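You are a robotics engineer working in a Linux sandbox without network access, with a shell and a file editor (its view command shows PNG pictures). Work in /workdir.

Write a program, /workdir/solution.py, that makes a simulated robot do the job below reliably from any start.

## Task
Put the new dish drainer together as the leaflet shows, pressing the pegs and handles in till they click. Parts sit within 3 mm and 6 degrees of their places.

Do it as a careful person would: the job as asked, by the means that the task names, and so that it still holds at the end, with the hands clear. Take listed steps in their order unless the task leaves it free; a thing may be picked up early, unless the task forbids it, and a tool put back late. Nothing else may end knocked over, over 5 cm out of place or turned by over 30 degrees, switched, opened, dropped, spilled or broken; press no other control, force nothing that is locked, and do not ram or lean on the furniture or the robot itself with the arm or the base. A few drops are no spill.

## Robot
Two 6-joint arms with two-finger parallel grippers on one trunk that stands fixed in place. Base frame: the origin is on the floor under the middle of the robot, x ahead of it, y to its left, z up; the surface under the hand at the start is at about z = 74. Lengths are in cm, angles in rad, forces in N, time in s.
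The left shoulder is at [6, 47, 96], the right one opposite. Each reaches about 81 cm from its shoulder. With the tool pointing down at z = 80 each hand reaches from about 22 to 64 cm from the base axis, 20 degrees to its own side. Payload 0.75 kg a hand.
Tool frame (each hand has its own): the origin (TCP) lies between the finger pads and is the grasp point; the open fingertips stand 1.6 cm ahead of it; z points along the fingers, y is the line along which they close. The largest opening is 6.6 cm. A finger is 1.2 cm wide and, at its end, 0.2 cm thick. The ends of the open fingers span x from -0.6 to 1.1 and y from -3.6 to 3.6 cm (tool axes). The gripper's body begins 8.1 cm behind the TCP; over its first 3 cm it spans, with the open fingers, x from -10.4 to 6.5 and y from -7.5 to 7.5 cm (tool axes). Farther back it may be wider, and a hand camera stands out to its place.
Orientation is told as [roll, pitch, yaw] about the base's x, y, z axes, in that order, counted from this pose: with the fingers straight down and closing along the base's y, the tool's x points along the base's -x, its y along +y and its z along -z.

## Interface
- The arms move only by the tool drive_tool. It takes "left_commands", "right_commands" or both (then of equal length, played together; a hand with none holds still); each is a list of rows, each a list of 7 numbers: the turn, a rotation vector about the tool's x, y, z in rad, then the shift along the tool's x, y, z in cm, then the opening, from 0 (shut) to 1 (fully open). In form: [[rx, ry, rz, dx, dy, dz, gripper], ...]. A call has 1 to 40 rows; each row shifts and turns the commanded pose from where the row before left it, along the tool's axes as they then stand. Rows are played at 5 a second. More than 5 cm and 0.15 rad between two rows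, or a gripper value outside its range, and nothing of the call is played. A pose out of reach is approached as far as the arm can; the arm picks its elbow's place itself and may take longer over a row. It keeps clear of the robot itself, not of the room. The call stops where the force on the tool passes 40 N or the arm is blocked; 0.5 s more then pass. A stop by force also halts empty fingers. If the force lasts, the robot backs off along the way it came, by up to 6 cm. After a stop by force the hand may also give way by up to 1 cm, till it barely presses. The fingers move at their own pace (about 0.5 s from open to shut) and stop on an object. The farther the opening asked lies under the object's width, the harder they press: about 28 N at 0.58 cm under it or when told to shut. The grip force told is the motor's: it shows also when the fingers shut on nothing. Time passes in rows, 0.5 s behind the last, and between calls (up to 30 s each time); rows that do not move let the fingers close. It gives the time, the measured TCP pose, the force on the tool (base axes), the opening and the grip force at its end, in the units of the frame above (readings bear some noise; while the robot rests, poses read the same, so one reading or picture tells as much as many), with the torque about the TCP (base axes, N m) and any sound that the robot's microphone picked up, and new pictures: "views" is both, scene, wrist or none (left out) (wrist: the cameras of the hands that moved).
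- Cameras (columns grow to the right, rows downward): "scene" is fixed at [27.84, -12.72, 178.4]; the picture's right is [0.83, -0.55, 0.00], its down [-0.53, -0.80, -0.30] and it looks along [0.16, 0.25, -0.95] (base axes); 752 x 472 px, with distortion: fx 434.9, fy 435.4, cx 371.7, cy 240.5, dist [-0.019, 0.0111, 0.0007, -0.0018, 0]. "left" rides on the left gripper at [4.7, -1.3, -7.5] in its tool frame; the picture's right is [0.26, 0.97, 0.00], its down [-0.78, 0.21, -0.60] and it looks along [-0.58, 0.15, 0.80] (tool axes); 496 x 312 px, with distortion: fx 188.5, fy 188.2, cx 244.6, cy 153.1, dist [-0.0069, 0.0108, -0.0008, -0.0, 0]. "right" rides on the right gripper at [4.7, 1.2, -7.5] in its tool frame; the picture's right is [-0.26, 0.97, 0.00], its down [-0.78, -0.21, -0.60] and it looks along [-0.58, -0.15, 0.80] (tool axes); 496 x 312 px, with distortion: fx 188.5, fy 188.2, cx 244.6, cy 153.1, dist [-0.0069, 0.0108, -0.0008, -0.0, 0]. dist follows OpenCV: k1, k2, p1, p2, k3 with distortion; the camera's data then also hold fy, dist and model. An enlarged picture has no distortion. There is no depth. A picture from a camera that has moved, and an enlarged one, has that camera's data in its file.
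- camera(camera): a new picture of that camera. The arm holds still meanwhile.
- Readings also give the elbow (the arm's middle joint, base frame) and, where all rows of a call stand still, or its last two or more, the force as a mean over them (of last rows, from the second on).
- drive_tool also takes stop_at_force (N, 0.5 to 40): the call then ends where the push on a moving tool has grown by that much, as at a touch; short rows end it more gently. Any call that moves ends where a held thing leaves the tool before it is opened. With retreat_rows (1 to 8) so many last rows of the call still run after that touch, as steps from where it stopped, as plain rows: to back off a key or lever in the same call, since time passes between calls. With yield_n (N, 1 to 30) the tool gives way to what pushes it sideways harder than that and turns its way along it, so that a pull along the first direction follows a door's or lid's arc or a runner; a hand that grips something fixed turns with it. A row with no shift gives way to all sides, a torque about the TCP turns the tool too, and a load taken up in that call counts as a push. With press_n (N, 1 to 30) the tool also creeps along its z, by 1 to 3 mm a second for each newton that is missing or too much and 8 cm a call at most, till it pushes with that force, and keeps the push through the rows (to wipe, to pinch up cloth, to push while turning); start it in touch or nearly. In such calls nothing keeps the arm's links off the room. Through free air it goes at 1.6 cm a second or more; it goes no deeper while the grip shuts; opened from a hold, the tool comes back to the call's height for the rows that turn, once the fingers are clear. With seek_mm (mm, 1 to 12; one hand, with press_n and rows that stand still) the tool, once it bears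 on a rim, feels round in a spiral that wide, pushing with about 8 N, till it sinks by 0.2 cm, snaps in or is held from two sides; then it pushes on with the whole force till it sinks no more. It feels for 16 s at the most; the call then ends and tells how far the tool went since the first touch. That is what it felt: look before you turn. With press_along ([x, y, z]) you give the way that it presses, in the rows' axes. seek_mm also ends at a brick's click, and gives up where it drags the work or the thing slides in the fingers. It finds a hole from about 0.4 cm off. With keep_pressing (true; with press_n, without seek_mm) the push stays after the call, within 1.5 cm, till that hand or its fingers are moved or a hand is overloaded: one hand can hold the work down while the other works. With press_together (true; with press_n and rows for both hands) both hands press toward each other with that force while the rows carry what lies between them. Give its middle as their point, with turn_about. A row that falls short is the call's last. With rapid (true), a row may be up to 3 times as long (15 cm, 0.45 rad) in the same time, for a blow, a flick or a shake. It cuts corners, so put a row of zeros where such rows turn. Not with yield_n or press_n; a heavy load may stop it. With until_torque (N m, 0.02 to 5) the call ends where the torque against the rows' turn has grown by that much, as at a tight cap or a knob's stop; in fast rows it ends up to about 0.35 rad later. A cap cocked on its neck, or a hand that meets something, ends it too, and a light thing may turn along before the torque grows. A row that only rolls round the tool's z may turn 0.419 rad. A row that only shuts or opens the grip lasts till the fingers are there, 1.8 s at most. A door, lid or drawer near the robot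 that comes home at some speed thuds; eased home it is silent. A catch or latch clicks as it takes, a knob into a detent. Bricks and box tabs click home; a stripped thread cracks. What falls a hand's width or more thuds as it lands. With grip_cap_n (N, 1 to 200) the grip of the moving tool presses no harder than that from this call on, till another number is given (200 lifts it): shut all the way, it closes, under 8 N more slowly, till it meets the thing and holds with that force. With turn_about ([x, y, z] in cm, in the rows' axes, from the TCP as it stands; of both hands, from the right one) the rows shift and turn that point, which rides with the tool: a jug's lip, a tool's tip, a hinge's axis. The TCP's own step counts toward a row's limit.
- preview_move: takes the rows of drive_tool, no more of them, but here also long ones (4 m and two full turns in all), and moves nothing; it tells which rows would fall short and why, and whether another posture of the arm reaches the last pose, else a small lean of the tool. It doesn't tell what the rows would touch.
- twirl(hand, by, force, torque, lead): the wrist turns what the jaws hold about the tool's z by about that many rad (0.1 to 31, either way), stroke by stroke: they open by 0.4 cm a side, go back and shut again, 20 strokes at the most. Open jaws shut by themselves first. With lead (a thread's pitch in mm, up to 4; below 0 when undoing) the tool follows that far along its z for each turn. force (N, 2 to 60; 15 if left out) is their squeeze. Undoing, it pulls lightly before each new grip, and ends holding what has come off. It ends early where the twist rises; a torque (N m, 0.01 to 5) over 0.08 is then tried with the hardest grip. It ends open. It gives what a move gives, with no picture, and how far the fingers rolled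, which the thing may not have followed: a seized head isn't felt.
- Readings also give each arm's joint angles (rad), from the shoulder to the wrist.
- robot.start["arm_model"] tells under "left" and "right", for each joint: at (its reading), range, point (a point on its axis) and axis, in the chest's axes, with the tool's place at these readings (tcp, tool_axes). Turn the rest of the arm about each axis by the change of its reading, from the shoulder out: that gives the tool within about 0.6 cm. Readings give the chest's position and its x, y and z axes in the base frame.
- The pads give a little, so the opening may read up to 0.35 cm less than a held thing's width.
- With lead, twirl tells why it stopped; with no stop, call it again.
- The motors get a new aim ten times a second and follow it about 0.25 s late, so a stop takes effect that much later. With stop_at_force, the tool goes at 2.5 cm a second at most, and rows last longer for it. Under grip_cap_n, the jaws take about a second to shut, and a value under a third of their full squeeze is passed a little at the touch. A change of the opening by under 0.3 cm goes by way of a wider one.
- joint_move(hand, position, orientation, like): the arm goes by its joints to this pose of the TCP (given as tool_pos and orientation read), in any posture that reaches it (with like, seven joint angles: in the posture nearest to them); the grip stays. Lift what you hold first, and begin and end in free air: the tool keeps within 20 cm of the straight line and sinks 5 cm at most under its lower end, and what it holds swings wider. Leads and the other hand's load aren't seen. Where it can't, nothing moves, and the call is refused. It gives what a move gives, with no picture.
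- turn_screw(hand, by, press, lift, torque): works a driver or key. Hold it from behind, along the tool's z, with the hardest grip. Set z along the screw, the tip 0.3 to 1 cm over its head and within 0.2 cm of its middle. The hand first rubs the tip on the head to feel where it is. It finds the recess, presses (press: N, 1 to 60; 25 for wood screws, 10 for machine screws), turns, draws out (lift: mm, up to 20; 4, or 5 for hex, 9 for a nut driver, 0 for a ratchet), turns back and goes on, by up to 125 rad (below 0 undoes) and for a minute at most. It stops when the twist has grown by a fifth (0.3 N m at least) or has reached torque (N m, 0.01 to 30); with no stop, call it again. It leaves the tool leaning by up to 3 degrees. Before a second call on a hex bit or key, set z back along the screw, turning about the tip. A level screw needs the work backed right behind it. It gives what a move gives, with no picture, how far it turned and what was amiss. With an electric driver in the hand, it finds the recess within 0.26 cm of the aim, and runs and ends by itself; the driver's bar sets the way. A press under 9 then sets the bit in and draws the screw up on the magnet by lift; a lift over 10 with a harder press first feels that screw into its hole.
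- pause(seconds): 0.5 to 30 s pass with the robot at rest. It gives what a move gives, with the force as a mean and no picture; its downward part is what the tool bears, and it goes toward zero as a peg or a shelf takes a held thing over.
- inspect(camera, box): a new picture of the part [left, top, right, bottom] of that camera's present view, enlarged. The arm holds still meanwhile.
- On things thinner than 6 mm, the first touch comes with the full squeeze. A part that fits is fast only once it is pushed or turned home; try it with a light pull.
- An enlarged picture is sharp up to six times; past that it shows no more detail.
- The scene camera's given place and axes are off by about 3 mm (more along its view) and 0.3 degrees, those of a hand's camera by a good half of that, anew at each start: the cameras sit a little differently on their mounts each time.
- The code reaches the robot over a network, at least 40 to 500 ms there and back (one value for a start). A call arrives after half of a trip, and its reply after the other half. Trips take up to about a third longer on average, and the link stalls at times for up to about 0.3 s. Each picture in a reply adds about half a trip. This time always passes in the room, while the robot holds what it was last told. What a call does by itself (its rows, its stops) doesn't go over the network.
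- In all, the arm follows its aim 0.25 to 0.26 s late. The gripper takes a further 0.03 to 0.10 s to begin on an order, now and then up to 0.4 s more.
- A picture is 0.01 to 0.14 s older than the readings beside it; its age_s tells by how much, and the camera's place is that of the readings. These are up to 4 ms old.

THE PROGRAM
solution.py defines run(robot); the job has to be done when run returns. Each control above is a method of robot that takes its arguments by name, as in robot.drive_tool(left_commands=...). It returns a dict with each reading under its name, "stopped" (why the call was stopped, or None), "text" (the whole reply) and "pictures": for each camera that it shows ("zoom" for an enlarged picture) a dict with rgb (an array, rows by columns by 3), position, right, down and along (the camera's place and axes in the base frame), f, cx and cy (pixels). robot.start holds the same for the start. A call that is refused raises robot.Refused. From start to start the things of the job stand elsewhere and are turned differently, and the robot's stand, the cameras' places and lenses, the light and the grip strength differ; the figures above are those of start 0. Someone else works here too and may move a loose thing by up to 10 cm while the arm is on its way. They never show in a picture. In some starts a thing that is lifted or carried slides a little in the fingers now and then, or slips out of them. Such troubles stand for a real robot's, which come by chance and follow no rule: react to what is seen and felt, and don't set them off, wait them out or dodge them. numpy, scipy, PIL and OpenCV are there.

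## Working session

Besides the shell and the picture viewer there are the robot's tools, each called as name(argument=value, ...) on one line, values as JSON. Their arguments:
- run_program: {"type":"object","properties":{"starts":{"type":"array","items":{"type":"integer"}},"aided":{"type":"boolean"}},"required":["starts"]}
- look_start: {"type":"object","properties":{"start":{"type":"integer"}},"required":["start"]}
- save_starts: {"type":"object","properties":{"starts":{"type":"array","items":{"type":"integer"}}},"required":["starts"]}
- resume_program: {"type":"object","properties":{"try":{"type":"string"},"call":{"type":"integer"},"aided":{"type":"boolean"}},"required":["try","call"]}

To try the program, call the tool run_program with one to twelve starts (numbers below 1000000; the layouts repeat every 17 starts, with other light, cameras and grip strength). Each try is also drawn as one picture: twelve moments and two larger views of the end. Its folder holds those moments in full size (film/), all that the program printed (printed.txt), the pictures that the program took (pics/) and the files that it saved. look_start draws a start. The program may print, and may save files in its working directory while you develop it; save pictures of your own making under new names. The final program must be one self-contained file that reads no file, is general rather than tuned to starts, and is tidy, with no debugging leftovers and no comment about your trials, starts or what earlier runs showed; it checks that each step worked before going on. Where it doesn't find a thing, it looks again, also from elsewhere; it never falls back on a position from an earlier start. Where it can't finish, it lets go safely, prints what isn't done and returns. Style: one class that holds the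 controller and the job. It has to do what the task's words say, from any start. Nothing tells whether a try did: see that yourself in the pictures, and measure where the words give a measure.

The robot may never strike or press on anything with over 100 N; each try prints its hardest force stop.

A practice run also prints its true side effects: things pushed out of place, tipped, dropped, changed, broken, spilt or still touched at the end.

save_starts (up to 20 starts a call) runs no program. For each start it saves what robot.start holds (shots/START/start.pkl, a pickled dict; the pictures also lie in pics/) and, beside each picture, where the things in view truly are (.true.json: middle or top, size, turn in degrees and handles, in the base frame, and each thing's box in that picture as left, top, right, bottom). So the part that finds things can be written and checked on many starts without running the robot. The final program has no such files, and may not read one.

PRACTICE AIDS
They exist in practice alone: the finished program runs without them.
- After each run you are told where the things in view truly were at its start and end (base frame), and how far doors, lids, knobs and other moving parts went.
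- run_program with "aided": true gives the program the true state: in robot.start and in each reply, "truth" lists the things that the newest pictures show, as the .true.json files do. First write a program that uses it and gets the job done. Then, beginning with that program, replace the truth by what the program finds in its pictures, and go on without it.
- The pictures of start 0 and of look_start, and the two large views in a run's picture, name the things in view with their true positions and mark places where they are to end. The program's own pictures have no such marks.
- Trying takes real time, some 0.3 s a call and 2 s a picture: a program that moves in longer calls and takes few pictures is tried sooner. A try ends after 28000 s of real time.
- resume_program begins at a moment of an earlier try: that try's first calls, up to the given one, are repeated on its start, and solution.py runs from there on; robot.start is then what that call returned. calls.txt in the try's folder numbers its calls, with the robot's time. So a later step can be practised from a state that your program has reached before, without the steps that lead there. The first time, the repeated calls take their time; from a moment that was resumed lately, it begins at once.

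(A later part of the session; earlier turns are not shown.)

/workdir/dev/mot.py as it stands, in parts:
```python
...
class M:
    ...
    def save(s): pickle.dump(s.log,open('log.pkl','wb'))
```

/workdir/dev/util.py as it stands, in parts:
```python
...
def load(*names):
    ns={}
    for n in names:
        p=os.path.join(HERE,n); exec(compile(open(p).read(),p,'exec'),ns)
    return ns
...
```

run_program(starts=[172,173,174,175,176,177,178,179,180,181,182,183])

```text
start 172: the program ran to its end; ended at 1095 s after 518 calls; force stops 0; side effects: none; picture: runs/048_start172/film.png
truly, at the start (base frame, cm): drainer base middle [52.5, 14.1, 75.2], turned -88.0 degrees; tall plate hoop middle [60.0, 55.0, 79.1], turned -88.0 degrees; tall plate hoop middle [46.3, 47.5, 79.1], turned -88.0 degrees; tall plate hoop middle [60.6, 41.0, 79.1], turned -88.0 degrees; low plate hoop middle [46.1, 54.5, 77.7], turned -88.0 degrees; low plate hoop middle [60.3, 48.0, 77.7], turned -88.0 degrees; low plate hoop middle [46.6, 40.5, 77.7], turned -88.0 degrees; cutlery cup middle [58.1, -12.7, 79.1], turned -60.0 degrees; cutlery cup middle [34.1, 2.3, 78.7], turned -104.0 degrees; tumbler peg middle [40.5, -9.8, 79.1], turned 91.0 degrees; tumbler peg middle [40.5, -14.8, 79.1], turned 91.0 degrees; tumbler peg middle [40.6, -19.8, 79.1], turned 91.0 degrees; tumbler peg middle [40.7, -24.8, 79.1], turned 91.0 degrees; drainer handle middle [57.1, -19.0, 77.6], turned -89.0 degrees; drainer handle middle [57.2, -25.0, 77.6], turned -89.0 degrees; hoop packing tray middle [53.3, 47.7, 74.8], turned -88.0 degrees
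truly, at the end (base frame, cm): drainer base middle [44.5, 9.1, 75.2], turned -2.0 degrees; tall plate hoop middle [38.7, 13.5, 79.2], turned -3.0 degrees; tall plate hoop middle [32.9, 13.8, 79.2], turned -3.0 degrees; tall plate hoop middle [35.8, 13.7, 79.2], turned -3.0 degrees; low plate hoop middle [44.5, 13.3, 77.8], turned -3.0 degrees; low plate hoop middle [41.6, 13.4, 77.8], turned -3.0 degrees; low plate hoop middle [47.4, 13.2, 77.8], turned -3.0 degrees; cutlery cup middle [54.2, 15.8, 79.2], turned 88.0 degrees; cutlery cup middle [53.9, 8.9, 79.2], turned 88.0 degrees; tumbler peg middle [33.3, 2.3, 79.2], turned 163.0 degrees; tumbler peg middle [40.6, 2.1, 79.2], turned 149.0 degrees; tumbler peg middle [47.8, 1.8, 79.2], turned 58.0 degrees; tumbler peg middle [55.0, 1.5, 79.2], turned 58.0 degrees; drainer handle middle [29.3, 9.8, 77.7], turned -3.0 degrees; drainer handle middle [59.7, 8.4, 77.7], turned -3.0 degrees
The drainer is put together.

start 173: the program ran to its end; ended at 935 s after 487 calls; force stops 0; side effects: none; picture: runs/048_start173/film.png
truly, at the start (base frame, cm): drainer base middle [47.3, -3.9, 75.2], turned -89.0 degrees; tall plate hoop middle [54.5, 33.9, 79.1], turned -90.0 degrees; tall plate hoop middle [40.5, 26.9, 79.1], turned -90.0 degrees; tall plate hoop middle [54.5, 19.9, 79.1], turned -90.0 degrees; low plate hoop middle [40.5, 33.9, 77.7], turned -90.0 degrees; low plate hoop middle [54.5, 26.9, 77.7], turned -90.0 degrees; low plate hoop middle [40.5, 19.9, 77.7], turned -90.0 degrees; cutlery cup middle [54.6, -31.5, 79.1], turned -89.0 degrees; cutlery cup middle [30.3, -12.7, 78.7], turned -110.0 degrees; tumbler peg middle [34.6, -31.0, 79.1], turned 91.0 degrees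; tumbler peg middle [34.7, -36.0, 79.1], turned 91.0 degrees; tumbler peg middle [34.9, -41.0, 79.1], turned 91.0 degrees; tumbler peg middle [35.0, -46.0, 79.1], turned 91.0 degrees; drainer handle middle [51.3, -40.1, 77.6], turned -89.0 degrees; drainer handle middle [51.5, -46.1, 77.6], turned -89.0 degrees; peg packing tray middle [45.3, -38.3, 74.8], turned -89.0 degrees
truly, at the end (base frame, cm): drainer base middle [38.9, -6.7, 75.2], turned -59.0 degrees; tall plate hoop middle [37.8, 3.1, 79.2], turned 122.0 degrees; tall plate hoop middle [36.3, 5.6, 79.2], turned 122.0 degrees; tall plate hoop middle [39.4, 0.6, 79.2], turned 121.0 degrees; low plate hoop middle [42.4, -4.3, 77.8], turned 121.0 degrees; low plate hoop middle [40.8, -1.9, 77.8], turned 122.0 degrees; low plate hoop middle [43.9, -6.8, 77.8], turned 122.0 degrees; cutlery cup middle [44.1, -14.7, 79.2], turned -59.0 degrees; cutlery cup middle [50.0, -11.0, 79.2], turned -148.0 degrees; tumbler peg middle [38.4, -19.6, 79.2], turned 32.0 degrees; tumbler peg middle [34.6, -13.5, 79.2], turned 31.0 degrees; tumbler peg middle [30.9, -7.4, 79.2], turned 32.0 degrees; tumbler peg middle [27.1, -1.2, 79.2], turned 30.0 degrees; drainer handle middle [31.0, 6.3, 77.7], turned -59.0 degrees; drainer handle middle [46.8, -19.6, 77.7], turned -58.0 degrees
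The drainer is put together.

start 174: the program ran to its end; ended at 1037 s after 517 calls; force stops 0; side effects: none; picture: runs/048_start174/film.png
truly, at the start (base frame, cm): drainer base middle [56.6, 14.3, 75.2], turned -93.0 degrees; tall plate hoop middle [61.8, 52.1, 79.1], turned -90.0 degrees; tall plate hoop middle [47.8, 45.1, 79.1], turned -90.0 degrees; tall plate hoop middle [61.7, 38.1, 79.1], turned -90.0 degrees; low plate hoop middle [47.8, 52.1, 77.7], turned -90.0 degrees; low plate hoop middle [61.8, 45.1, 77.7], turned -90.0 degrees; low plate hoop middle [47.7, 38.1, 77.7], turned -90.0 degrees; cutlery cup middle [54.8, -34.0, 78.7], turned -57.0 degrees; cutlery cup middle [38.7, 13.3, 78.7], turned -132.0 degrees; tumbler peg middle [45.0, -9.0, 79.1], turned 90.0 degrees; tumbler peg middle [45.0, -14.0, 79.1], turned 90.0 degrees; tumbler peg middle [45.0, -19.0, 79.1], turned 90.0 degrees; tumbler peg middle [45.0, -24.0, 79.1], turned 90.0 degrees; drainer handle middle [61.5, -18.5, 77.6], turned -90.0 degrees; drainer handle middle [61.5, -24.5, 77.6], turned -90.0 degrees; hoop packing tray middle [54.8, 45.1, 74.8], turned -90.0 degrees
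truly, at the end (base frame, cm): drainer base middle [46.4, 9.4, 75.2], turned -3.0 degrees; tall plate hoop middle [37.7, 14.1, 79.2], turned -3.0 degrees; tall plate hoop middle [34.8, 14.2, 79.2], turned -3.0 degrees; tall plate hoop middle [40.6, 13.9, 79.2], turned -3.0 degrees; low plate hoop middle [43.5, 13.7, 78.4], turned -3.0 degrees; low plate hoop middle [46.4, 13.6, 77.8], turned -3.0 degrees; low plate hoop middle [49.3, 13.4, 77.8], turned -3.0 degrees; cutlery cup middle [56.2, 16.1, 79.2], turned 177.0 degrees; cutlery cup middle [55.8, 9.1, 79.2], turned -93.0 degrees; tumbler peg middle [35.1, 2.7, 79.2], turned 144.0 degrees; tumbler peg middle [42.4, 2.4, 79.2], turned 172.0 degrees; tumbler peg middle [49.6, 2.0, 79.2], turned 147.0 degrees; tumbler peg middle [56.7, 1.6, 79.2], turned 57.0 degrees; drainer handle middle [31.2, 10.3, 77.7], turned -3.0 degrees; drainer handle middle [61.6, 8.6, 77.7], turned -3.0 degrees
the cup is not where it was
the left arm was stopped: stopped in row 1 (left hand): the held thing left the tool; the commanded pose is now the measured one
the low hoop has slipped out of the fingers
The drainer is put together.

start 175: the program ran to its end; ended at 1101 s after 507 calls; force stops 0; side effects: none; picture: runs/048_start175/film.png
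truly, at the start (base frame, cm): drainer base middle [51.8, 0.1, 75.2], turned 85.0 degrees; tall plate hoop middle [64.1, 40.1, 79.1], turned -88.0 degrees; tall plate hoop middle [50.3, 32.7, 79.1], turned -88.0 degrees; tall plate hoop middle [64.5, 26.1, 79.1], turned -88.0 degrees; low plate hoop middle [50.1, 39.6, 77.7], turned -88.0 degrees; low plate hoop middle [64.3, 33.1, 77.7], turned -88.0 degrees; low plate hoop middle [50.5, 25.7, 77.7], turned -88.0 degrees; cutlery cup middle [52.4, -29.6, 79.1], turned 19.0 degrees; cutlery cup middle [37.7, -37.4, 78.7], turned -14.0 degrees; tumbler peg middle [46.1, -25.7, 79.1], turned 93.0 degrees; tumbler peg middle [46.4, -30.7, 79.1], turned 93.0 degrees; tumbler peg middle [46.6, -35.7, 79.1], turned 93.0 degrees; tumbler peg middle [46.9, -40.7, 79.1], turned 93.0 degrees; drainer handle middle [63.1, -34.4, 77.6], turned -87.0 degrees; drainer handle middle [63.4, -40.4, 77.6], turned -87.0 degrees; hoop packing tray middle [57.3, 32.9, 74.8], turned -88.0 degrees
truly, at the end (base frame, cm): drainer base middle [51.1, -2.2, 75.2], turned -27.0 degrees; tall plate hoop middle [45.0, 5.6, 79.2], turned 153.0 degrees; tall plate hoop middle [42.4, 6.9, 79.2], turned 154.0 degrees; tall plate hoop middle [47.6, 4.3, 79.2], turned 154.0 degrees; low plate hoop middle [52.7, 1.7, 77.8], turned 153.0 degrees; low plate hoop middle [50.2, 3.0, 77.8], turned 153.0 degrees; low plate hoop middle [55.4, 0.4, 77.8], turned 153.0 degrees; cutlery cup middle [59.7, -6.3, 79.2], turned 63.0 degrees; cutlery cup middle [62.8, 0.1, 79.2], turned 63.0 degrees; tumbler peg middle [57.4, -13.4, 79.2], turned 179.0 degrees; tumbler peg middle [51.0, -10.3, 79.2], turned 124.0 degrees; tumbler peg middle [44.6, -7.1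, 79.2], turned 177.0 degrees; tumbler peg middle [38.2, -3.9, 79.2], turned -117.0 degrees; drainer handle middle [37.5, 4.6, 77.7], turned -26.0 degrees; drainer handle middle [64.7, -8.9, 77.7], turned 153.0 degrees
The drainer is put together.

start 176: the program ran to its end; ended at 884 s after 511 calls; force stops 0; side effects: none; picture: runs/048_start176/film.png
truly, at the start (base frame, cm): drainer base middle [52.3, 10.8, 75.2], turned -94.0 degrees; tall plate hoop middle [54.0, 49.2, 79.1], turned -93.0 degrees; tall plate hoop middle [39.6, 43.1, 79.1], turned -93.0 degrees; tall plate hoop middle [53.2, 35.3, 79.1], turned -93.0 degrees; low plate hoop middle [40.0, 50.1, 77.7], turned -93.0 degrees; low plate hoop middle [53.6, 42.2, 77.7], turned -93.0 degrees; low plate hoop middle [39.2, 36.1, 77.7], turned -93.0 degrees; cutlery cup middle [64.6, -20.7, 78.7], turned -37.0 degrees; cutlery cup middle [29.6, -3.1, 78.7], turned 63.0 degrees; tumbler peg middle [35.0, -14.0, 79.1], turned 90.0 degrees; tumbler peg middle [35.0, -19.0, 79.1], turned 90.0 degrees; tumbler peg middle [35.0, -24.0, 79.1], turned 90.0 degrees; tumbler peg middle [35.0, -29.0, 79.1], turned 90.0 degrees; drainer handle middle [51.5, -23.5, 77.6], turned -90.0 degrees; drainer handle middle [51.5, -29.5, 77.6], turned -90.0 degrees; peg packing tray middle [45.5, -21.5, 74.8], turned -90.0 degrees
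truly, at the end (base frame, cm): drainer base middle [42.6, 5.1, 75.2], turned -15.0 degrees; tall plate hoop middle [38.0, 10.7, 79.2], turned -15.0 degrees; tall plate hoop middle [32.3, 12.2, 79.2], turned -15.0 degrees; tall plate hoop middle [35.1, 11.5, 79.2], turned -15.0 degrees; low plate hoop middle [43.5, 9.2, 77.8], turned 165.0 degrees; low plate hoop middle [40.7, 10.0, 77.8], turned 165.0 degrees; low plate hoop middle [46.3, 8.4, 77.8], turned 165.0 degrees; cutlery cup middle [53.6, 9.6, 79.2], turned -15.0 degrees; cutlery cup middle [51.8, 2.8, 79.2], turned -15.0 degrees; tumbler peg middle [51.2, -4.6, 79.2], turned 136.0 degrees; tumbler peg middle [44.2, -2.9, 79.2], turned 134.0 degrees; tumbler peg middle [37.3, -1.0, 79.2], turned 135.0 degrees; tumbler peg middle [30.4, 0.8, 79.2], turned 10.0 degrees; drainer handle middle [57.3, 1.2, 77.7], turned -15.0 degrees; drainer handle middle [27.9, 9.0, 77.7], turned -15.0 degrees
The drainer is put together.

start 177: the program ran to its end; ended at 1064 s after 582 calls; force stops 0; side effects: none; picture: runs/048_start177/film.png
truly, at the start (base frame, cm): drainer base middle [54.2, 14.2, 75.2], turned -89.0 degrees; tall plate hoop middle [59.2, 51.9, 79.1], turned -94.0 degrees; tall plate hoop middle [44.7, 46.0, 79.1], turned -94.0 degrees; tall plate hoop middle [58.2, 38.0, 79.1], turned -94.0 degrees; low plate hoop middle [45.3, 53.0, 77.7], turned -94.0 degrees; low plate hoop middle [58.7, 44.9, 77.7], turned -94.0 degrees; low plate hoop middle [44.2, 39.0, 77.7], turned -94.0 degrees; cutlery cup middle [38.3, -33.6, 78.7], turned 113.0 degrees; cutlery cup middle [35.0, 6.0, 78.7], turned 37.0 degrees; tumbler peg middle [40.0, -9.0, 79.1], turned 90.0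 degrees; tumbler peg middle [40.0, -14.0, 79.1], turned 90.0 degrees; tumbler peg middle [40.0, -19.0, 79.1], turned 90.0 degrees; tumbler peg middle [40.0, -24.0, 79.1], turned 90.0 degrees; drainer handle middle [56.5, -18.5, 77.6], turned -90.0 degrees; drainer handle middle [56.5, -24.5, 77.6], turned -90.0 degrees; hoop packing tray middle [51.7, 45.5, 74.8], turned -94.0 degrees
truly, at the end (base frame, cm): drainer base middle [44.6, 8.3, 75.2], turned -2.0 degrees; tall plate hoop middle [38.8, 12.7, 79.2], turned -2.0 degrees; tall plate hoop middle [33.0, 12.9, 79.2], turned -2.0 degrees; tall plate hoop middle [35.9, 12.8, 79.2], turned -2.0 degrees; low plate hoop middle [47.5, 12.4, 77.8], turned -2.0 degrees; low plate hoop middle [41.7, 12.6, 77.8], turned -2.0 degrees; low plate hoop middle [44.6, 12.5, 77.8], turned -2.0 degrees; cutlery cup middle [54.4, 15.1, 79.2], turned -2.0 degrees; cutlery cup middle [54.1, 8.2, 79.2], turned -92.0 degrees; tumbler peg middle [33.6, 1.4, 79.2], turned 146.0 degrees; tumbler peg middle [40.8, 1.2, 79.2], turned 146.0 degrees; tumbler peg middle [48.1, 0.9, 79.2], turned 58.0 degrees; tumbler peg middle [55.2, 0.7, 79.2], turned 57.0 degrees; drainer handle middle [29.5, 8.8, 77.7], turned -2.0 degrees; drainer handle middle [59.8, 7.7, 77.7], turned 178.0 degrees
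The drainer is put together.

start 178: the program ran to its end; ended at 999 s after 466 calls; force stops 0; side effects: none; picture: runs/048_start178/film.png
truly, at the start (base frame, cm): drainer base middle [48.6, 10.2, 75.2], turned 157.0 degrees; tall plate hoop middle [57.7, 48.3, 79.1], turned -88.0 degrees; tall plate hoop middle [43.9, 40.9, 79.1], turned -88.0 degrees; tall plate hoop middle [58.1, 34.3, 79.1], turned -88.0 degrees; low plate hoop middle [43.7, 47.9, 77.7], turned -88.0 degrees; low plate hoop middle [57.9, 41.3, 77.7], turned -88.0 degrees; low plate hoop middle [44.1, 33.9, 77.7], turned -88.0 degrees; cutlery cup middle [47.0, -24.5, 79.1], turned 180.0 degrees; cutlery cup middle [53.0, -39.2, 78.7], turned -65.0 degrees; tumbler peg middle [40.0, -14.0, 79.1], turned 90.0 degrees; tumbler peg middle [40.0, -19.0, 79.1], turned 90.0 degrees; tumbler peg middle [40.0, -24.0, 79.1], turned 90.0 degrees; tumbler peg middle [40.0, -29.0, 79.1], turned 90.0 degrees; drainer handle middle [56.5, -23.5, 77.6], turned -90.0 degrees; drainer handle middle [56.5, -29.5, 77.6], turned -90.0 degrees; peg packing tray middle [50.5, -21.5, 74.8], turned -90.0 degrees
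truly, at the end (base frame, cm): drainer base middle [44.0, 4.7, 75.2], turned -5.0 degrees; tall plate hoop middle [35.5, 9.6, 79.2], turned -4.0 degrees; tall plate hoop middle [32.6, 9.8, 79.2], turned -5.0 degrees; tall plate hoop middle [38.4, 9.4, 79.2], turned -4.0 degrees; low plate hoop middle [44.1, 8.9, 77.8], turned -4.0 degrees; low plate hoop middle [47.0, 8.7, 77.8], turned -5.0 degrees; low plate hoop middle [41.2, 9.1, 77.8], turned -5.0 degrees; cutlery cup middle [53.5, 4.2, 79.2], turned -95.0 degrees; cutlery cup middle [54.0, 11.2, 79.2], turned 85.0 degrees; tumbler peg middle [32.6, -1.5, 79.2], turned 25.0 degrees; tumbler peg middle [39.8, -2.3, 79.2], turned 145.0 degrees; tumbler peg middle [47.0, -2.8, 79.2], turned 145.0 degrees; tumbler peg middle [54.1, -3.3, 79.2], turned 25.0 degrees; drainer handle middle [28.9, 5.9, 77.7], turned -4.0 degrees; drainer handle middle [59.2, 3.5, 77.7], turned -5.0 degrees
The drainer is put together.

start 179: the program ran to its end; ended at 866 s after 479 calls; force stops 0; side effects: none; picture: runs/048_start179/film.png
truly, at the start (base frame, cm): drainer base middle [48.3, 4.6, 75.2], turned -86.0 degrees; tall plate hoop middle [55.1, 44.0, 79.1], turned -95.0 degrees; tall plate hoop middle [40.6, 38.1, 79.1], turned -95.0 degrees; tall plate hoop middle [54.0, 30.0, 79.1], turned -95.0 degrees; low plate hoop middle [41.2, 45.1, 77.7], turned -95.0 degrees; low plate hoop middle [54.6, 37.0, 77.7], turned -95.0 degrees; low plate hoop middle [40.0, 31.2, 77.7], turned -95.0 degrees; cutlery cup middle [29.9, -5.2, 78.7], turned 101.0 degrees; cutlery cup middle [39.7, -44.3, 78.7], turned 19.0 degrees; tumbler peg middle [35.0, -19.0, 79.1], turned 90.0 degrees; tumbler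 peg middle [35.0, -24.0, 79.1], turned 90.0 degrees; tumbler peg middle [35.0, -29.0, 79.1], turned 90.0 degrees; tumbler peg middle [35.0, -34.0, 79.1], turned 90.0 degrees; drainer handle middle [51.5, -28.5, 77.6], turned -90.0 degrees; drainer handle middle [51.5, -34.5, 77.6], turned -90.0 degrees; peg packing tray middle [45.5, -26.5, 74.8], turned -90.0 degrees
truly, at the end (base frame, cm): drainer base middle [40.8, 2.7, 75.2], turned -26.0 degrees; tall plate hoop middle [34.7, 10.4, 79.2], turned -26.0 degrees; tall plate hoop middle [32.1, 11.7, 79.2], turned -26.0 degrees; tall plate hoop middle [37.3, 9.2, 79.2], turned -26.0 degrees; low plate hoop middle [42.5, 6.6, 77.8], turned 154.0 degrees; low plate hoop middle [39.9, 7.9, 77.8], turned -26.0 degrees; low plate hoop middle [45.1, 5.4, 77.8], turned 154.0 degrees; cutlery cup middle [52.5, 5.1, 79.2], turned 64.0 degrees; cutlery cup middle [49.4, -1.2, 79.2], turned -26.0 degrees; tumbler peg middle [28.0, 1.0, 79.2], turned 20.0 degrees; tumbler peg middle [34.4, -2.2, 79.2], turned 64.0 degrees; tumbler peg middle [41.0, -5.3, 79.2], turned 13.0 degrees; tumbler peg middle [47.4, -8.6, 79.2], turned 122.0 degrees; drainer handle middle [27.2, 9.3, 77.7], turned -26.0 degrees; drainer handle middle [54.5, -3.9, 77.7], turned -25.0 degrees
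The drainer is put together.

start 180: the program ran to its end; ended at 927 s after 498 calls; force stops 0; side effects: none; picture: runs/048_start180/film.png
truly, at the start (base frame, cm): drainer base middle [55.5, -0.3, 75.2], turned -89.0 degrees; tall plate hoop middle [60.1, 38.9, 79.1], turned -88.0 degrees; tall plate hoop middle [46.4, 31.3, 79.1], turned -88.0 degrees; tall plate hoop middle [60.7, 24.9, 79.1], turned -88.0 degrees; low plate hoop middle [46.1, 38.3, 77.7], turned -88.0 degrees; low plate hoop middle [60.4, 31.9, 77.7], turned -88.0 degrees; low plate hoop middle [46.7, 24.3, 77.7], turned -88.0 degrees; cutlery cup middle [46.9, -36.4, 79.1], turned -11.0 degrees; cutlery cup middle [34.9, -5.4, 78.7], turned 138.0 degrees; tumbler peg middle [41.3, -24.5, 79.1], turned 90.0 degrees; tumbler peg middle [41.4, -29.5, 79.1], turned 90.0 degrees; tumbler peg middle [41.4, -34.5, 79.1], turned 90.0 degrees; tumbler peg middle [41.4, -39.5, 79.1], turned 90.0 degrees; drainer handle middle [57.9, -33.8, 77.6], turned -90.0 degrees; drainer handle middle [57.9, -39.8, 77.6], turned -90.0 degrees; peg packing tray middle [51.9, -31.9, 74.8], turned -90.0 degrees
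truly, at the end (base frame, cm): drainer base middle [46.4, -1.6, 75.2], turned -27.0 degrees; tall plate hoop middle [40.4, 6.2, 79.2], turned -27.0 degrees; tall plate hoop middle [37.9, 7.6, 79.2], turned -27.0 degrees; tall plate hoop middle [43.0, 4.9, 79.2], turned -27.0 degrees; low plate hoop middle [45.6, 3.6, 77.8], turned -27.0 degrees; low plate hoop middle [50.7, 0.9, 77.8], turned -27.0 degrees; low plate hoop middle [48.2, 2.2, 77.8], turned -27.0 degrees; cutlery cup middle [58.1, 0.4, 79.2], turned -117.0 degrees; cutlery cup middle [54.9, -5.8, 79.2], turned 153.0 degrees; tumbler peg middle [52.5, -13.1, 79.3], turned 123.0 degrees; tumbler peg middle [46.1, -9.7, 79.2], turned 125.0 degrees; tumbler peg middle [39.9, -6.3, 79.2], turned 32.0 degrees; tumbler peg middle [33.5, -3.0, 79.2], turned 3.0 degrees; drainer handle middle [59.9, -8.6, 77.7], turned -27.0 degrees; drainer handle middle [32.9, 5.4, 77.7], turned -27.0 degrees
The drainer is put together.

start 181: the program ran to its end; ended at 1073 s after 488 calls; force stops 0; side effects: none; picture: runs/048_start181/film.png
truly, at the start (base frame, cm): drainer base middle [49.1, -4.7, 75.2], turned -86.0 degrees; tall plate hoop middle [54.7, 33.7, 79.1], turned -89.0 degrees; tall plate hoop middle [40.8, 26.5, 79.1], turned -89.0 degrees; tall plate hoop middle [55.0, 19.7, 79.1], turned -89.0 degrees; low plate hoop middle [40.7, 33.5, 77.7], turned -89.0 degrees; low plate hoop middle [54.8, 26.7, 77.7], turned -89.0 degrees; low plate hoop middle [41.0, 19.5, 77.7], turned -89.0 degrees; cutlery cup middle [29.3, -7.4, 78.7], turned 164.0 degrees; cutlery cup middle [50.1, -30.3, 79.1], turned -19.0 degrees; tumbler peg middle [35.0, -29.0, 79.1], turned 90.0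 degrees; tumbler peg middle [35.0, -34.0, 79.1], turned 90.0 degrees; tumbler peg middle [35.0, -39.0, 79.1], turned 90.0 degrees; tumbler peg middle [35.0, -44.0, 79.1], turned 90.0 degrees; drainer handle middle [51.5, -38.5, 77.6], turned -90.0 degrees; drainer handle middle [51.5, -44.5, 77.6], turned -90.0 degrees; peg packing tray middle [45.5, -36.5, 74.8], turned -90.0 degrees
truly, at the end (base frame, cm): drainer base middle [41.6, -3.8, 75.2], turned -40.0 degrees; tall plate hoop middle [37.5, 5.1, 79.2], turned 140.0 degrees; tall plate hoop middle [35.3, 7.0, 79.2], turned 140.0 degrees; tall plate hoop middle [39.7, 3.2, 79.2], turned 139.0 degrees; low plate hoop middle [44.1, -0.5, 77.8], turned 140.0 degrees; low plate hoop middle [41.9, 1.3, 77.8], turned 140.0 degrees; low plate hoop middle [46.4, -2.4, 77.8], turned 140.0 degrees; cutlery cup middle [53.5, -4.4, 79.2], turned 140.0 degrees; cutlery cup middle [49.0, -9.8, 79.2], turned -40.0 degrees; tumbler peg middle [45.2, -16.2, 79.2], turned 50.0 degrees; tumbler peg middle [39.7, -11.6, 79.2], turned 51.0 degrees; tumbler peg middle [34.2, -6.9, 79.2], turned 50.0 degrees; tumbler peg middle [28.7, -2.3, 79.2], turned 50.0 degrees; drainer handle middle [30.0, 6.0, 77.7], turned -41.0 degrees; drainer handle middle [53.2, -13.7, 77.7], turned -40.0 degrees
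The drainer is put together.

start 182: the program ran to its end; ended at 962 s after 494 calls; force stops 0; side effects: none; picture: runs/048_start182/film.png
truly, at the start (base frame, cm): drainer base middle [44.5, 1.2, 75.2], turned 1.0 degrees; tall plate hoop middle [53.8, 41.6, 79.1], turned -93.0 degrees; tall plate hoop middle [39.4, 35.5, 79.1], turned -93.0 degrees; tall plate hoop middle [52.9, 27.6, 79.1], turned -93.0 degrees; low plate hoop middle [39.8, 42.4, 77.7], turned -93.0 degrees; low plate hoop middle [53.3, 34.6, 77.7], turned -93.0 degrees; low plate hoop middle [39.0, 28.5, 77.7], turned -93.0 degrees; cutlery cup middle [43.9, -21.4, 79.1], turned 42.0 degrees; cutlery cup middle [33.0, -44.8, 78.7], turned 95.0 degrees; tumbler peg middle [37.1, -19.2, 79.1], turned 93.0 degrees; tumbler peg middle [37.4, -24.2, 79.1], turned 93.0 degrees; tumbler peg middle [37.6, -29.2, 79.1], turned 93.0 degrees; tumbler peg middle [37.8, -34.2, 79.1], turned 93.0 degrees; drainer handle middle [54.1, -28.0, 77.6], turned -87.0 degrees; drainer handle middle [54.3, -34.0, 77.6], turned -87.0 degrees; peg packing tray middle [48.0, -26.3, 74.8], turned -87.0 degrees
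truly, at the end (base frame, cm): drainer base middle [41.9, 1.9, 75.2], turned -14.0 degrees; tall plate hoop middle [34.2, 8.1, 79.2], turned -13.0 degrees; tall plate hoop middle [31.4, 8.8, 79.2], turned -14.0 degrees; tall plate hoop middle [37.0, 7.4, 79.2], turned -13.0 degrees; low plate hoop middle [42.7, 6.1, 77.8], turned -14.0 degrees; low plate hoop middle [45.5, 5.4, 77.8], turned 167.0 degrees; low plate hoop middle [39.8, 6.7, 77.8], turned 166.0 degrees; cutlery cup middle [52.8, 6.7, 79.2], turned -14.0 degrees; cutlery cup middle [51.2, -0.1, 79.2], turned 77.0 degrees; tumbler peg middle [29.6, -2.5, 79.2], turned 77.0 degrees; tumbler peg middle [36.5, -4.3, 79.2], turned 47.0 degrees; tumbler peg middle [43.6, -5.9, 79.2], turned 138.0 degrees; tumbler peg middle [50.6, -7.6, 79.2], turned 76.0 degrees; drainer handle middle [56.6, -1.6, 77.7], turned -13.0 degrees; drainer handle middle [27.1, 5.5, 77.7], turned -14.0 degrees
the cup is not where it was
the base is not where it was
The drainer is put together.

start 183: the program ran to its end; ended at 833 s after 465 calls; force stops 0; side effects: none; picture: runs/048_start183/film.png
truly, at the start (base frame, cm): drainer base middle [42.1, -4.7, 75.2], turned -94.0 degrees; tall plate hoop middle [54.2, 33.1, 79.1], turned -91.0 degrees; tall plate hoop middle [40.2, 26.3, 79.1], turned -91.0 degrees; tall plate hoop middle [54.1, 19.1, 79.1], turned -91.0 degrees; low plate hoop middle [40.2, 33.3, 77.7], turned -91.0 degrees; low plate hoop middle [54.2, 26.1, 77.7], turned -91.0 degrees; low plate hoop middle [40.1, 19.3, 77.7], turned -91.0 degrees; cutlery cup middle [55.6, -33.5, 79.1], turned 102.0 degrees; cutlery cup middle [43.4, -38.2, 79.1], turned -112.0 degrees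; tumbler peg middle [35.5, -31.4, 79.1], turned 95.0 degrees; tumbler peg middle [35.9, -36.3, 79.1], turned 95.0 degrees; tumbler peg middle [36.4, -41.3, 79.1], turned 95.0 degrees; tumbler peg middle [36.8, -46.3, 79.1], turned 95.0 degrees; drainer handle middle [52.8, -39.3, 77.6], turned -85.0 degrees; drainer handle middle [53.3, -45.3, 77.6], turned -85.0 degrees; peg packing tray middle [46.6, -37.9, 74.8], turned -85.0 degrees
truly, at the end (base frame, cm): drainer base middle [40.6, -6.3, 75.2], turned -43.0 degrees; tall plate hoop middle [36.9, 2.9, 79.2], turned 137.0 degrees; tall plate hoop middle [34.8, 4.8, 79.2], turned 137.0 degrees; tall plate hoop middle [39.0, 0.9, 79.2], turned 137.0 degrees; low plate hoop middle [43.3, -3.1, 77.8], turned -43.0 degrees; low plate hoop middle [41.2, -1.1, 77.8], turned 137.0 degrees; low plate hoop middle [45.4, -5.0, 77.8], turned 137.0 degrees; cutlery cup middle [47.7, -12.6, 79.2], turned 47.0 degrees; cutlery cup middle [52.4, -7.5, 79.2], turned -133.0 degrees; tumbler peg middle [43.5, -18.9, 79.2], turned 47.0 degrees; tumbler peg middle [38.2, -14.1, 79.2], turned 47.0 degrees; tumbler peg middle [32.9, -9.1, 79.2], turned 47.0 degrees; tumbler peg middle [27.7, -4.2, 79.2], turned 47.0 degrees; drainer handle middle [29.4, 4.0, 77.7], turned -43.0 degrees; drainer handle middle [51.7, -16.7, 77.7], turned -42.0 degrees
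The drainer is put together.
```

```bash
cd /workdir; d=runs/048_start174; ls $d/film; python - <<'E'
import glob,json
d='runs/048_start174'
C=[l.split() for l in open(d+'/calls.txt')]
calls=[(int(l[0]),l[1]) for l in C if 'inspect' in l]
for (n,t),f in zip(calls,sorted(glob.glob(d+'/pics/*_zoom.json'))):
    j=json.load(open(f))
    if 230<float(t)<560: print(n,t,f[-13:-10],j['position'],round(j['f']),end=' ; ')
E
```

```text
00_0s.png
01_50s.png
02_88s.png
03_127s.png
04_183s.png
05_255s.png
06_317s.png
07_441s.png
08_618s.png
09_771s.png
10_903s.png
11_1037s.png
113 230.3 141 [42.13, 22.06, 90.26] 295 ; 118 238.3 146 [39.56, 22.14, 94.27] 295 ; 120 242.1 149 [55.6, 36.33, 94.66] 295 ; 122 244.4 151 [55.01, 36.34, 92.7] 295 ; 126 251.1 155 [55.02, 36.61, 90.2] 295 ; 129 258.1 159 [38.64, 19.63, 101.23] 295 ; 131 262.0 161 [41.51, 19.34, 93.49] 295 ; 134 267.3 164 [41.41, 19.13, 92.22] 295 ; 137 271.9 168 [41.42, 19.11, 90.69] 295 ; 139 274.4 170 [41.35, 19.08, 90.6] 295 ; 144 282.3 175 [38.91, 19.12, 93.75] 295 ; 147 287.7 179 [43.35, 36.53, 95.91] 295 ; 149 290.7 181 [43.28, 36.52, 91.14] 295 ; 153 297.4 185 [43.24, 36.66, 88.57] 295 ; 156 304.5 189 [41.86, 10.5, 99.19] 295 ; 158 308.3 191 [42.34, 10.48, 91.54] 295 ; 162 315.5 195 [42.33, 10.38, 90.52] 295 ; 166 325.5 200 [22.67, -15.48, 179.54] 483 ; 167 327.2 201 [22.67, -15.48, 179.54] 2232 ; 168 327.8 202 [22.67, -15.48, 179.54] 2259 ; 169 328.4 203 [22.67, -15.48, 179.54] 483 ; 170 329.7 204 [22.67, -15.48, 179.54] 2327 ; 172 334.8 207 [35.39, 19.19, 103.78] 188 ; 173 336.1 208 [35.39, 19.19, 103.78] 510 ; 175 340.3 210 [40.42, 10.7, 94.25] 295 ; 177 343.0 212 [37.71, 11.07, 94.01] 295 ; 180 351.2 215 [43.66, 49.69, 95.67] 295 ; 182 354.2 218 [43.16, 49.46, 91.13] 295 ; 186 360.8 222 [43.28, 49.67, 88.29] 295 ;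 189 368.6 225 [42.46, 13.89, 99.13] 295 ; 191 372.4 227 [43.25, 15.24, 91.43] 295 ; 196 381.9 233 [43.14, 15.19, 90.09] 295 ; 199 386.8 236 [42.97, 14.93, 89.91] 295 ; 202 391.4 239 [43.0, 15.17, 89.47] 295 ; 205 398.2 243 [43.21, 15.38, 89.1] 295 ; 208 402.8 246 [43.45, 15.36, 89.05] 295 ; 213 410.8 251 [43.39, 13.9, 96.06] 295 ; 215 415.2 253 [55.74, 43.45, 94.56] 295 ; 217 418.3 256 [54.82, 43.25, 90.3] 295 ; 221 424.9 260 [55.11, 43.54, 87.43] 295 ; 224 432.5 263 [37.63, 14.65, 98.33] 295 ; 226 436.2 265 [40.9, 13.63, 90.51] 295 ; 229 441.4 269 [40.6, 13.51, 89.07] 295 ; 232 445.8 272 [40.48, 13.67, 87.82] 295 ; 235 449.9 275 [40.52, 13.64, 87.47] 295 ; 240 458.2 280 [37.66, 14.02, 94.09] 295 ; 243 471.7 284 [51.0, -25.13, 91.92] 295 ; 245 473.9 286 [50.97, -24.59, 90.29] 295 ; 249 481.0 290 [50.89, -24.85, 85.29] 295 ; 252 491.4 293 [44.63, -13.9, 96.47] 295 ; 254 496.1 295 [45.4, -5.44, 88.79] 295 ; 257 500.9 299 [45.61, -5.56, 87.43] 295 ; 261 508.1 303 [45.56, -5.58, 85.72] 295 ; 266 517.1 308 [44.28, -13.97, 91.03] 295 ; 268 521.9 310 [53.83, -55.68, 90.7] 295 ; 270 524.4 312 [54.09, -54.91, 90.06] 295 ; 275 533.6 318 [54.13, -55.04, 85.07] 295 ; 278 541.8 321 [37.64, -12.47, 97.27] 295 ; 280 546.4 323 [38.6, -4.9, 88.72] 295 ; 282 549.4 325 [38.41, -4.6, 87.34] 295 ; 287 558.6 331 [38.41, -4.62, 85.63] 295 ; 
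```

View /workdir/runs/048_start174/film.png

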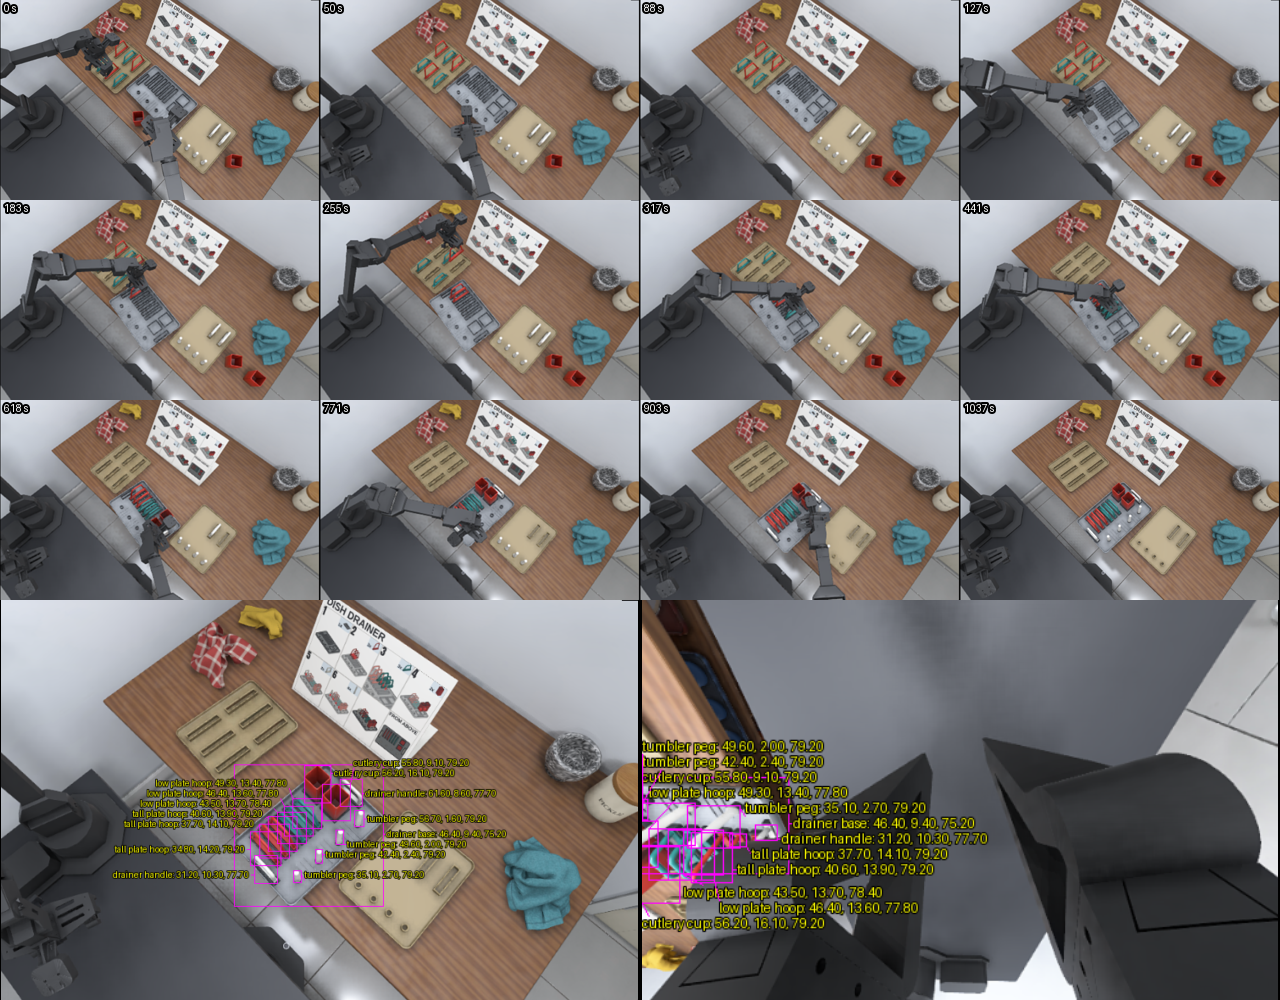

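```bash
cd /workdir; python - <<'E'
from PIL import Image, ImageDraw
ns=[222,227,233,236,239,243,246,251,280]
w,h=520,327
S=Image.new('RGB',(w*3,h*3))
for k,n in enumerate(ns):
    t=Image.open(f'runs/048_start174/pics/{n:03d}_zoom.png').convert('RGB').resize((w,h),Image.LANCZOS); ImageDraw.Draw(t).text((5,5),str(n),fill=(255,255,0)); S.paste(t,(k%3*w,k//3*h))
S.save('/tmp/a.png')
E
sed -n 186,215p runs/048_start174/calls.txt | tr '\n' ';'
```

```text
186 360.8 s inspect;187 364.3 s drive_tool;188 368.3 s drive_tool;189 368.6 s inspect;190 372.1 s drive_tool;191 372.4 s inspect;192 375.1 s drive_tool;193 377.3 s drive_tool;194 379.5 s drive_tool;195 381.6 s drive_tool;196 381.9 s inspect;197 384.4 s drive_tool;198 386.5 s drive_tool;199 386.8 s inspect;200 389.2 s drive_tool;201 391.1 s drive_tool;202 391.4 s inspect;203 396.0 s drive_tool;204 398.0 s drive_tool;205 398.2 s inspect;206 400.5 s drive_tool;207 402.5 s drive_tool;208 402.8 s inspect;209 404.5 s drive_tool;210 405.9 s drive_tool;211 408.9 s drive_tool;212 410.5 s drive_tool;213 410.8 s inspect;214 414.9 s drive_tool;215 415.2 s inspect;
```

View /tmp/a.png

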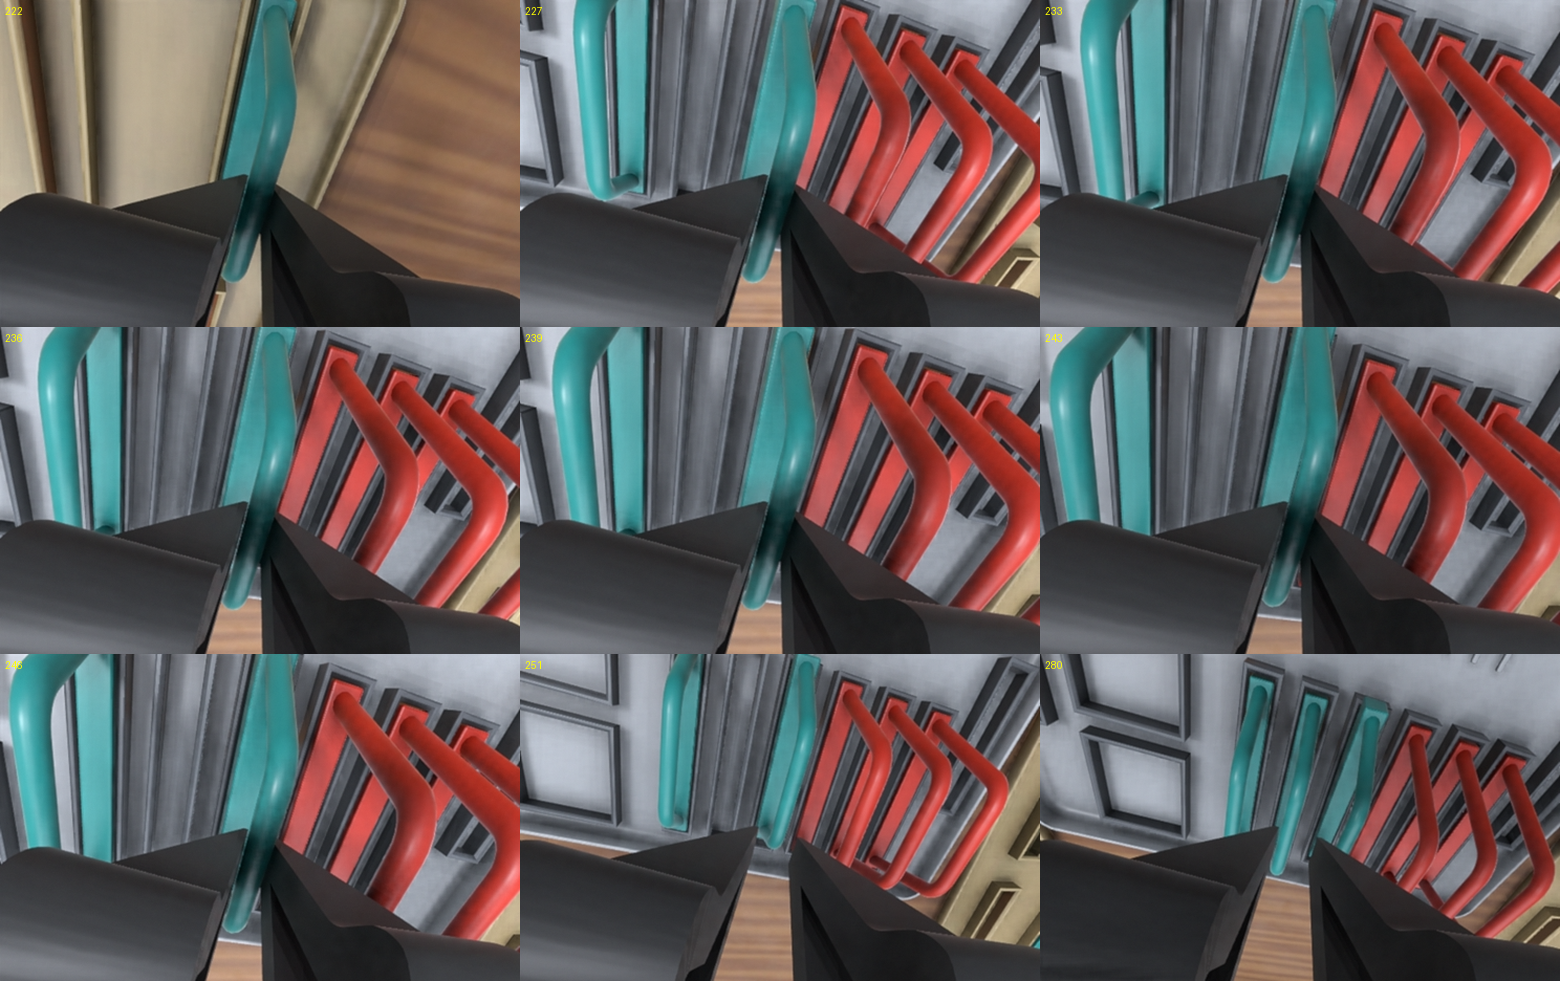

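```bash
cd /workdir && ls dev && cmp solution.py clean_v5.py && wc -l dev/f_job.py && grep -n "def " dev/f_job.py
```

```text
D.json
a_geom.py
b1.py
b_model.py
b_model_param.py
build.py
c_vision.py
cal0.py
cal1.py
cal2.py
d_arm.py
e1.py
e2.py
e3.py
e4.py
e5.py
e_survey.py
e_zplan.py
e_zz_stray.py
ed.py
f_job.py
final.py
final0.py
g_dev.py
h1.py
h2.py
h3.py
h4.py
hfit.pkl
ld.py
lg.sh
lint.py
meas.py
mk.sh
mot.py
o1.txt
o2.txt
p1.py
p2.py
p3.py
p4.py
p5.py
p6.py
p7.py
ps.py
q1.py
q10.py
q11.py
q12.py
q13.py
q14.py
q2.py
q3.py
q4.py
q5.py
q6.py
q7.py
q8.py
q9.py
r1.py
rect.py
s1.py
s2.py
s3.py
seg.py
seg2.py
sheet.py
sheet2.py
st.py
st2.py
st3.py
t1.py
t2.py
t3.py
t4.py
top.py
trays.py
trays2.py
util.py
v1.py
v2.py
v3.py
v4.py
vc.py
vs.py
w1.py
w2.py
w3.py
w4.py
w5.py
w6.py
w7.py
w8.py
x1.py
x10.py
x11.py
x12.py
x13.py
x2.py
x3.py
x4.py
x5.py
x6.py
x7.py
x8.py
x9.py
y1.py
y2.py
y3.py
y4.py
z1.py
z2.py
z3.py
1108 dev/f_job.py
42:def new_part(kind, host, at):
59:    def __init__(self, robot):
73:    def filled(self):
78:    def read(self, hand):
81:    def skewed(self, hand, T, sign=1):
86:    def tool(self, hand):
89:    def effort(self, hand, tools, lift, margin=0.0):
97:    def listen(self, reply):
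107:    def drive(self, hand, aims):
122:    def track(self, hand, targets, pace, load=0.0):
135:    def go(self, hand, *targets, pace=3.5, learn=0.0):
142:    def settle(self, hand, target, point=(0, 0, 0), within=0.2):
161:    def bear(self, hand, force, over):
172:    def lower(self, hand, over, least):
179:    def resting_aim(self, hand):
182:    def relax(self, hand):
185:    def set_opening(self, hand, opening):
190:    def aloft(self, hand, T):
195:    def rise(self, hand):
204:    def gate(self, hand, x, y, z):
209:    def park(self, hand):
216:    def travel(self, hand, T):
228:    def held(self, hand):
231:    def place_of(self, part):
236:    def standing(self, *but):
240:    def contents(self, host):
243:    def group(self, host):
246:    def look(self, camera, box=None):
251:    def scene_zoom(self, point, half):
254:    def scene_view(self):
260:    def find_mount(self, hand):
270:    def wrist_view(self, hand, box=WRIST_BOX):
286:    def look_out(self, hand, frame):
292:    def look_round(self, hand, missing=()):
300:    def table_views(self, missing=()):
310:    def survey(self):
343:    def find_cups(self, view, masks, cups, zoom):
359:    def strays(self):
362:    def due_strays(self):
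367:    def find_stray(self, part):
382:    def check_guesses(self, part, guesses, middle):
400:    def grounded(self, part, T, eye):
410:    def place_stray(self, part, T, eye):
421:    def side_view(self, point):
428:    def locate_held(self, view, part):
453:    def orient(self, hand, view, things, wide):
472:    def sight(self, hand, things, wide=False):
481:    def lose(self, part):
489:    def check_grip(self, hand):
495:    def hover(self, hand, T, things):
502:    def come_over(self, hand, T, things, opening, height):
509:    def gape(self, part, host):
512:    def grasp(self, hand, part, G):
529:    def shut_on(self, hand, part, P, G):
547:    def aim(self, part, place, height, aside=(0, 0)):
551:    def offset(self, part, place):
555:    def seen_offset(self, hand, part, host, place):
560:    def insert(self, hand, part, host, place):
584:    def feel_in(self, hand, part, host, place, middle):
613:    def one_end_in(self, part, here):
617:    def rock_in(self, hand, part, place, here):
626:    def press_home(self, hand, part, host, place, aside=(0, 0)):
648:    def tug(self, hand, part, place):
659:    def stands_in(self, part, place):
663:    def ease(self, hand, part, place):
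671:    def stand(self, hand, part, place):
684:    def put(self, hand, part, host, place):
694:    def let_go(self, hand, part, host, at):
703:    def sits(self, hand, part):
717:    def grasp_costs(self, hand, part, tools, opening):
721:    def choose(self, part, places):
731:    def best_turn(self, hand, part, place):
737:    def fit(self, seat, part):
750:    def proper_places(self, part):
755:    def deliver(self, hand, part):
770:    def confirm(self, part):
781:    def revisit(self, part):
793:    def room(self, part, bases):
801:    def set_aside(self, cup, course):
822:    def drag(self, hand, hold, path):
839:    def steer(self, hand, G, path):
853:    def slide(self, hand, tools):
871:    def handling(self, hand, part, tools):
884:    def ways_back(self, part):
906:    def rescue(self, part):
934:    def sight_stray(self, hand, part):
942:    def pick_up(self, hand, part, G):
944:        def above(height):
962:    def set_down(self, hand, part):
977:    def plan(self):
988:        def reach(hand, seat):
1000:        def seating(seat, part, done):
1024:    def in_the_way(self, cup, move):
1028:    def follow(self, course):
1045:    def advance(self):
1066:    def doubtful(self):
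1069:    def leave_seated(self, hand):
1075:    def withdraw(self, hand):
1083:    def attempt(self, step, *arguments):
1094:    def run(self):
1107:def run(robot):
```

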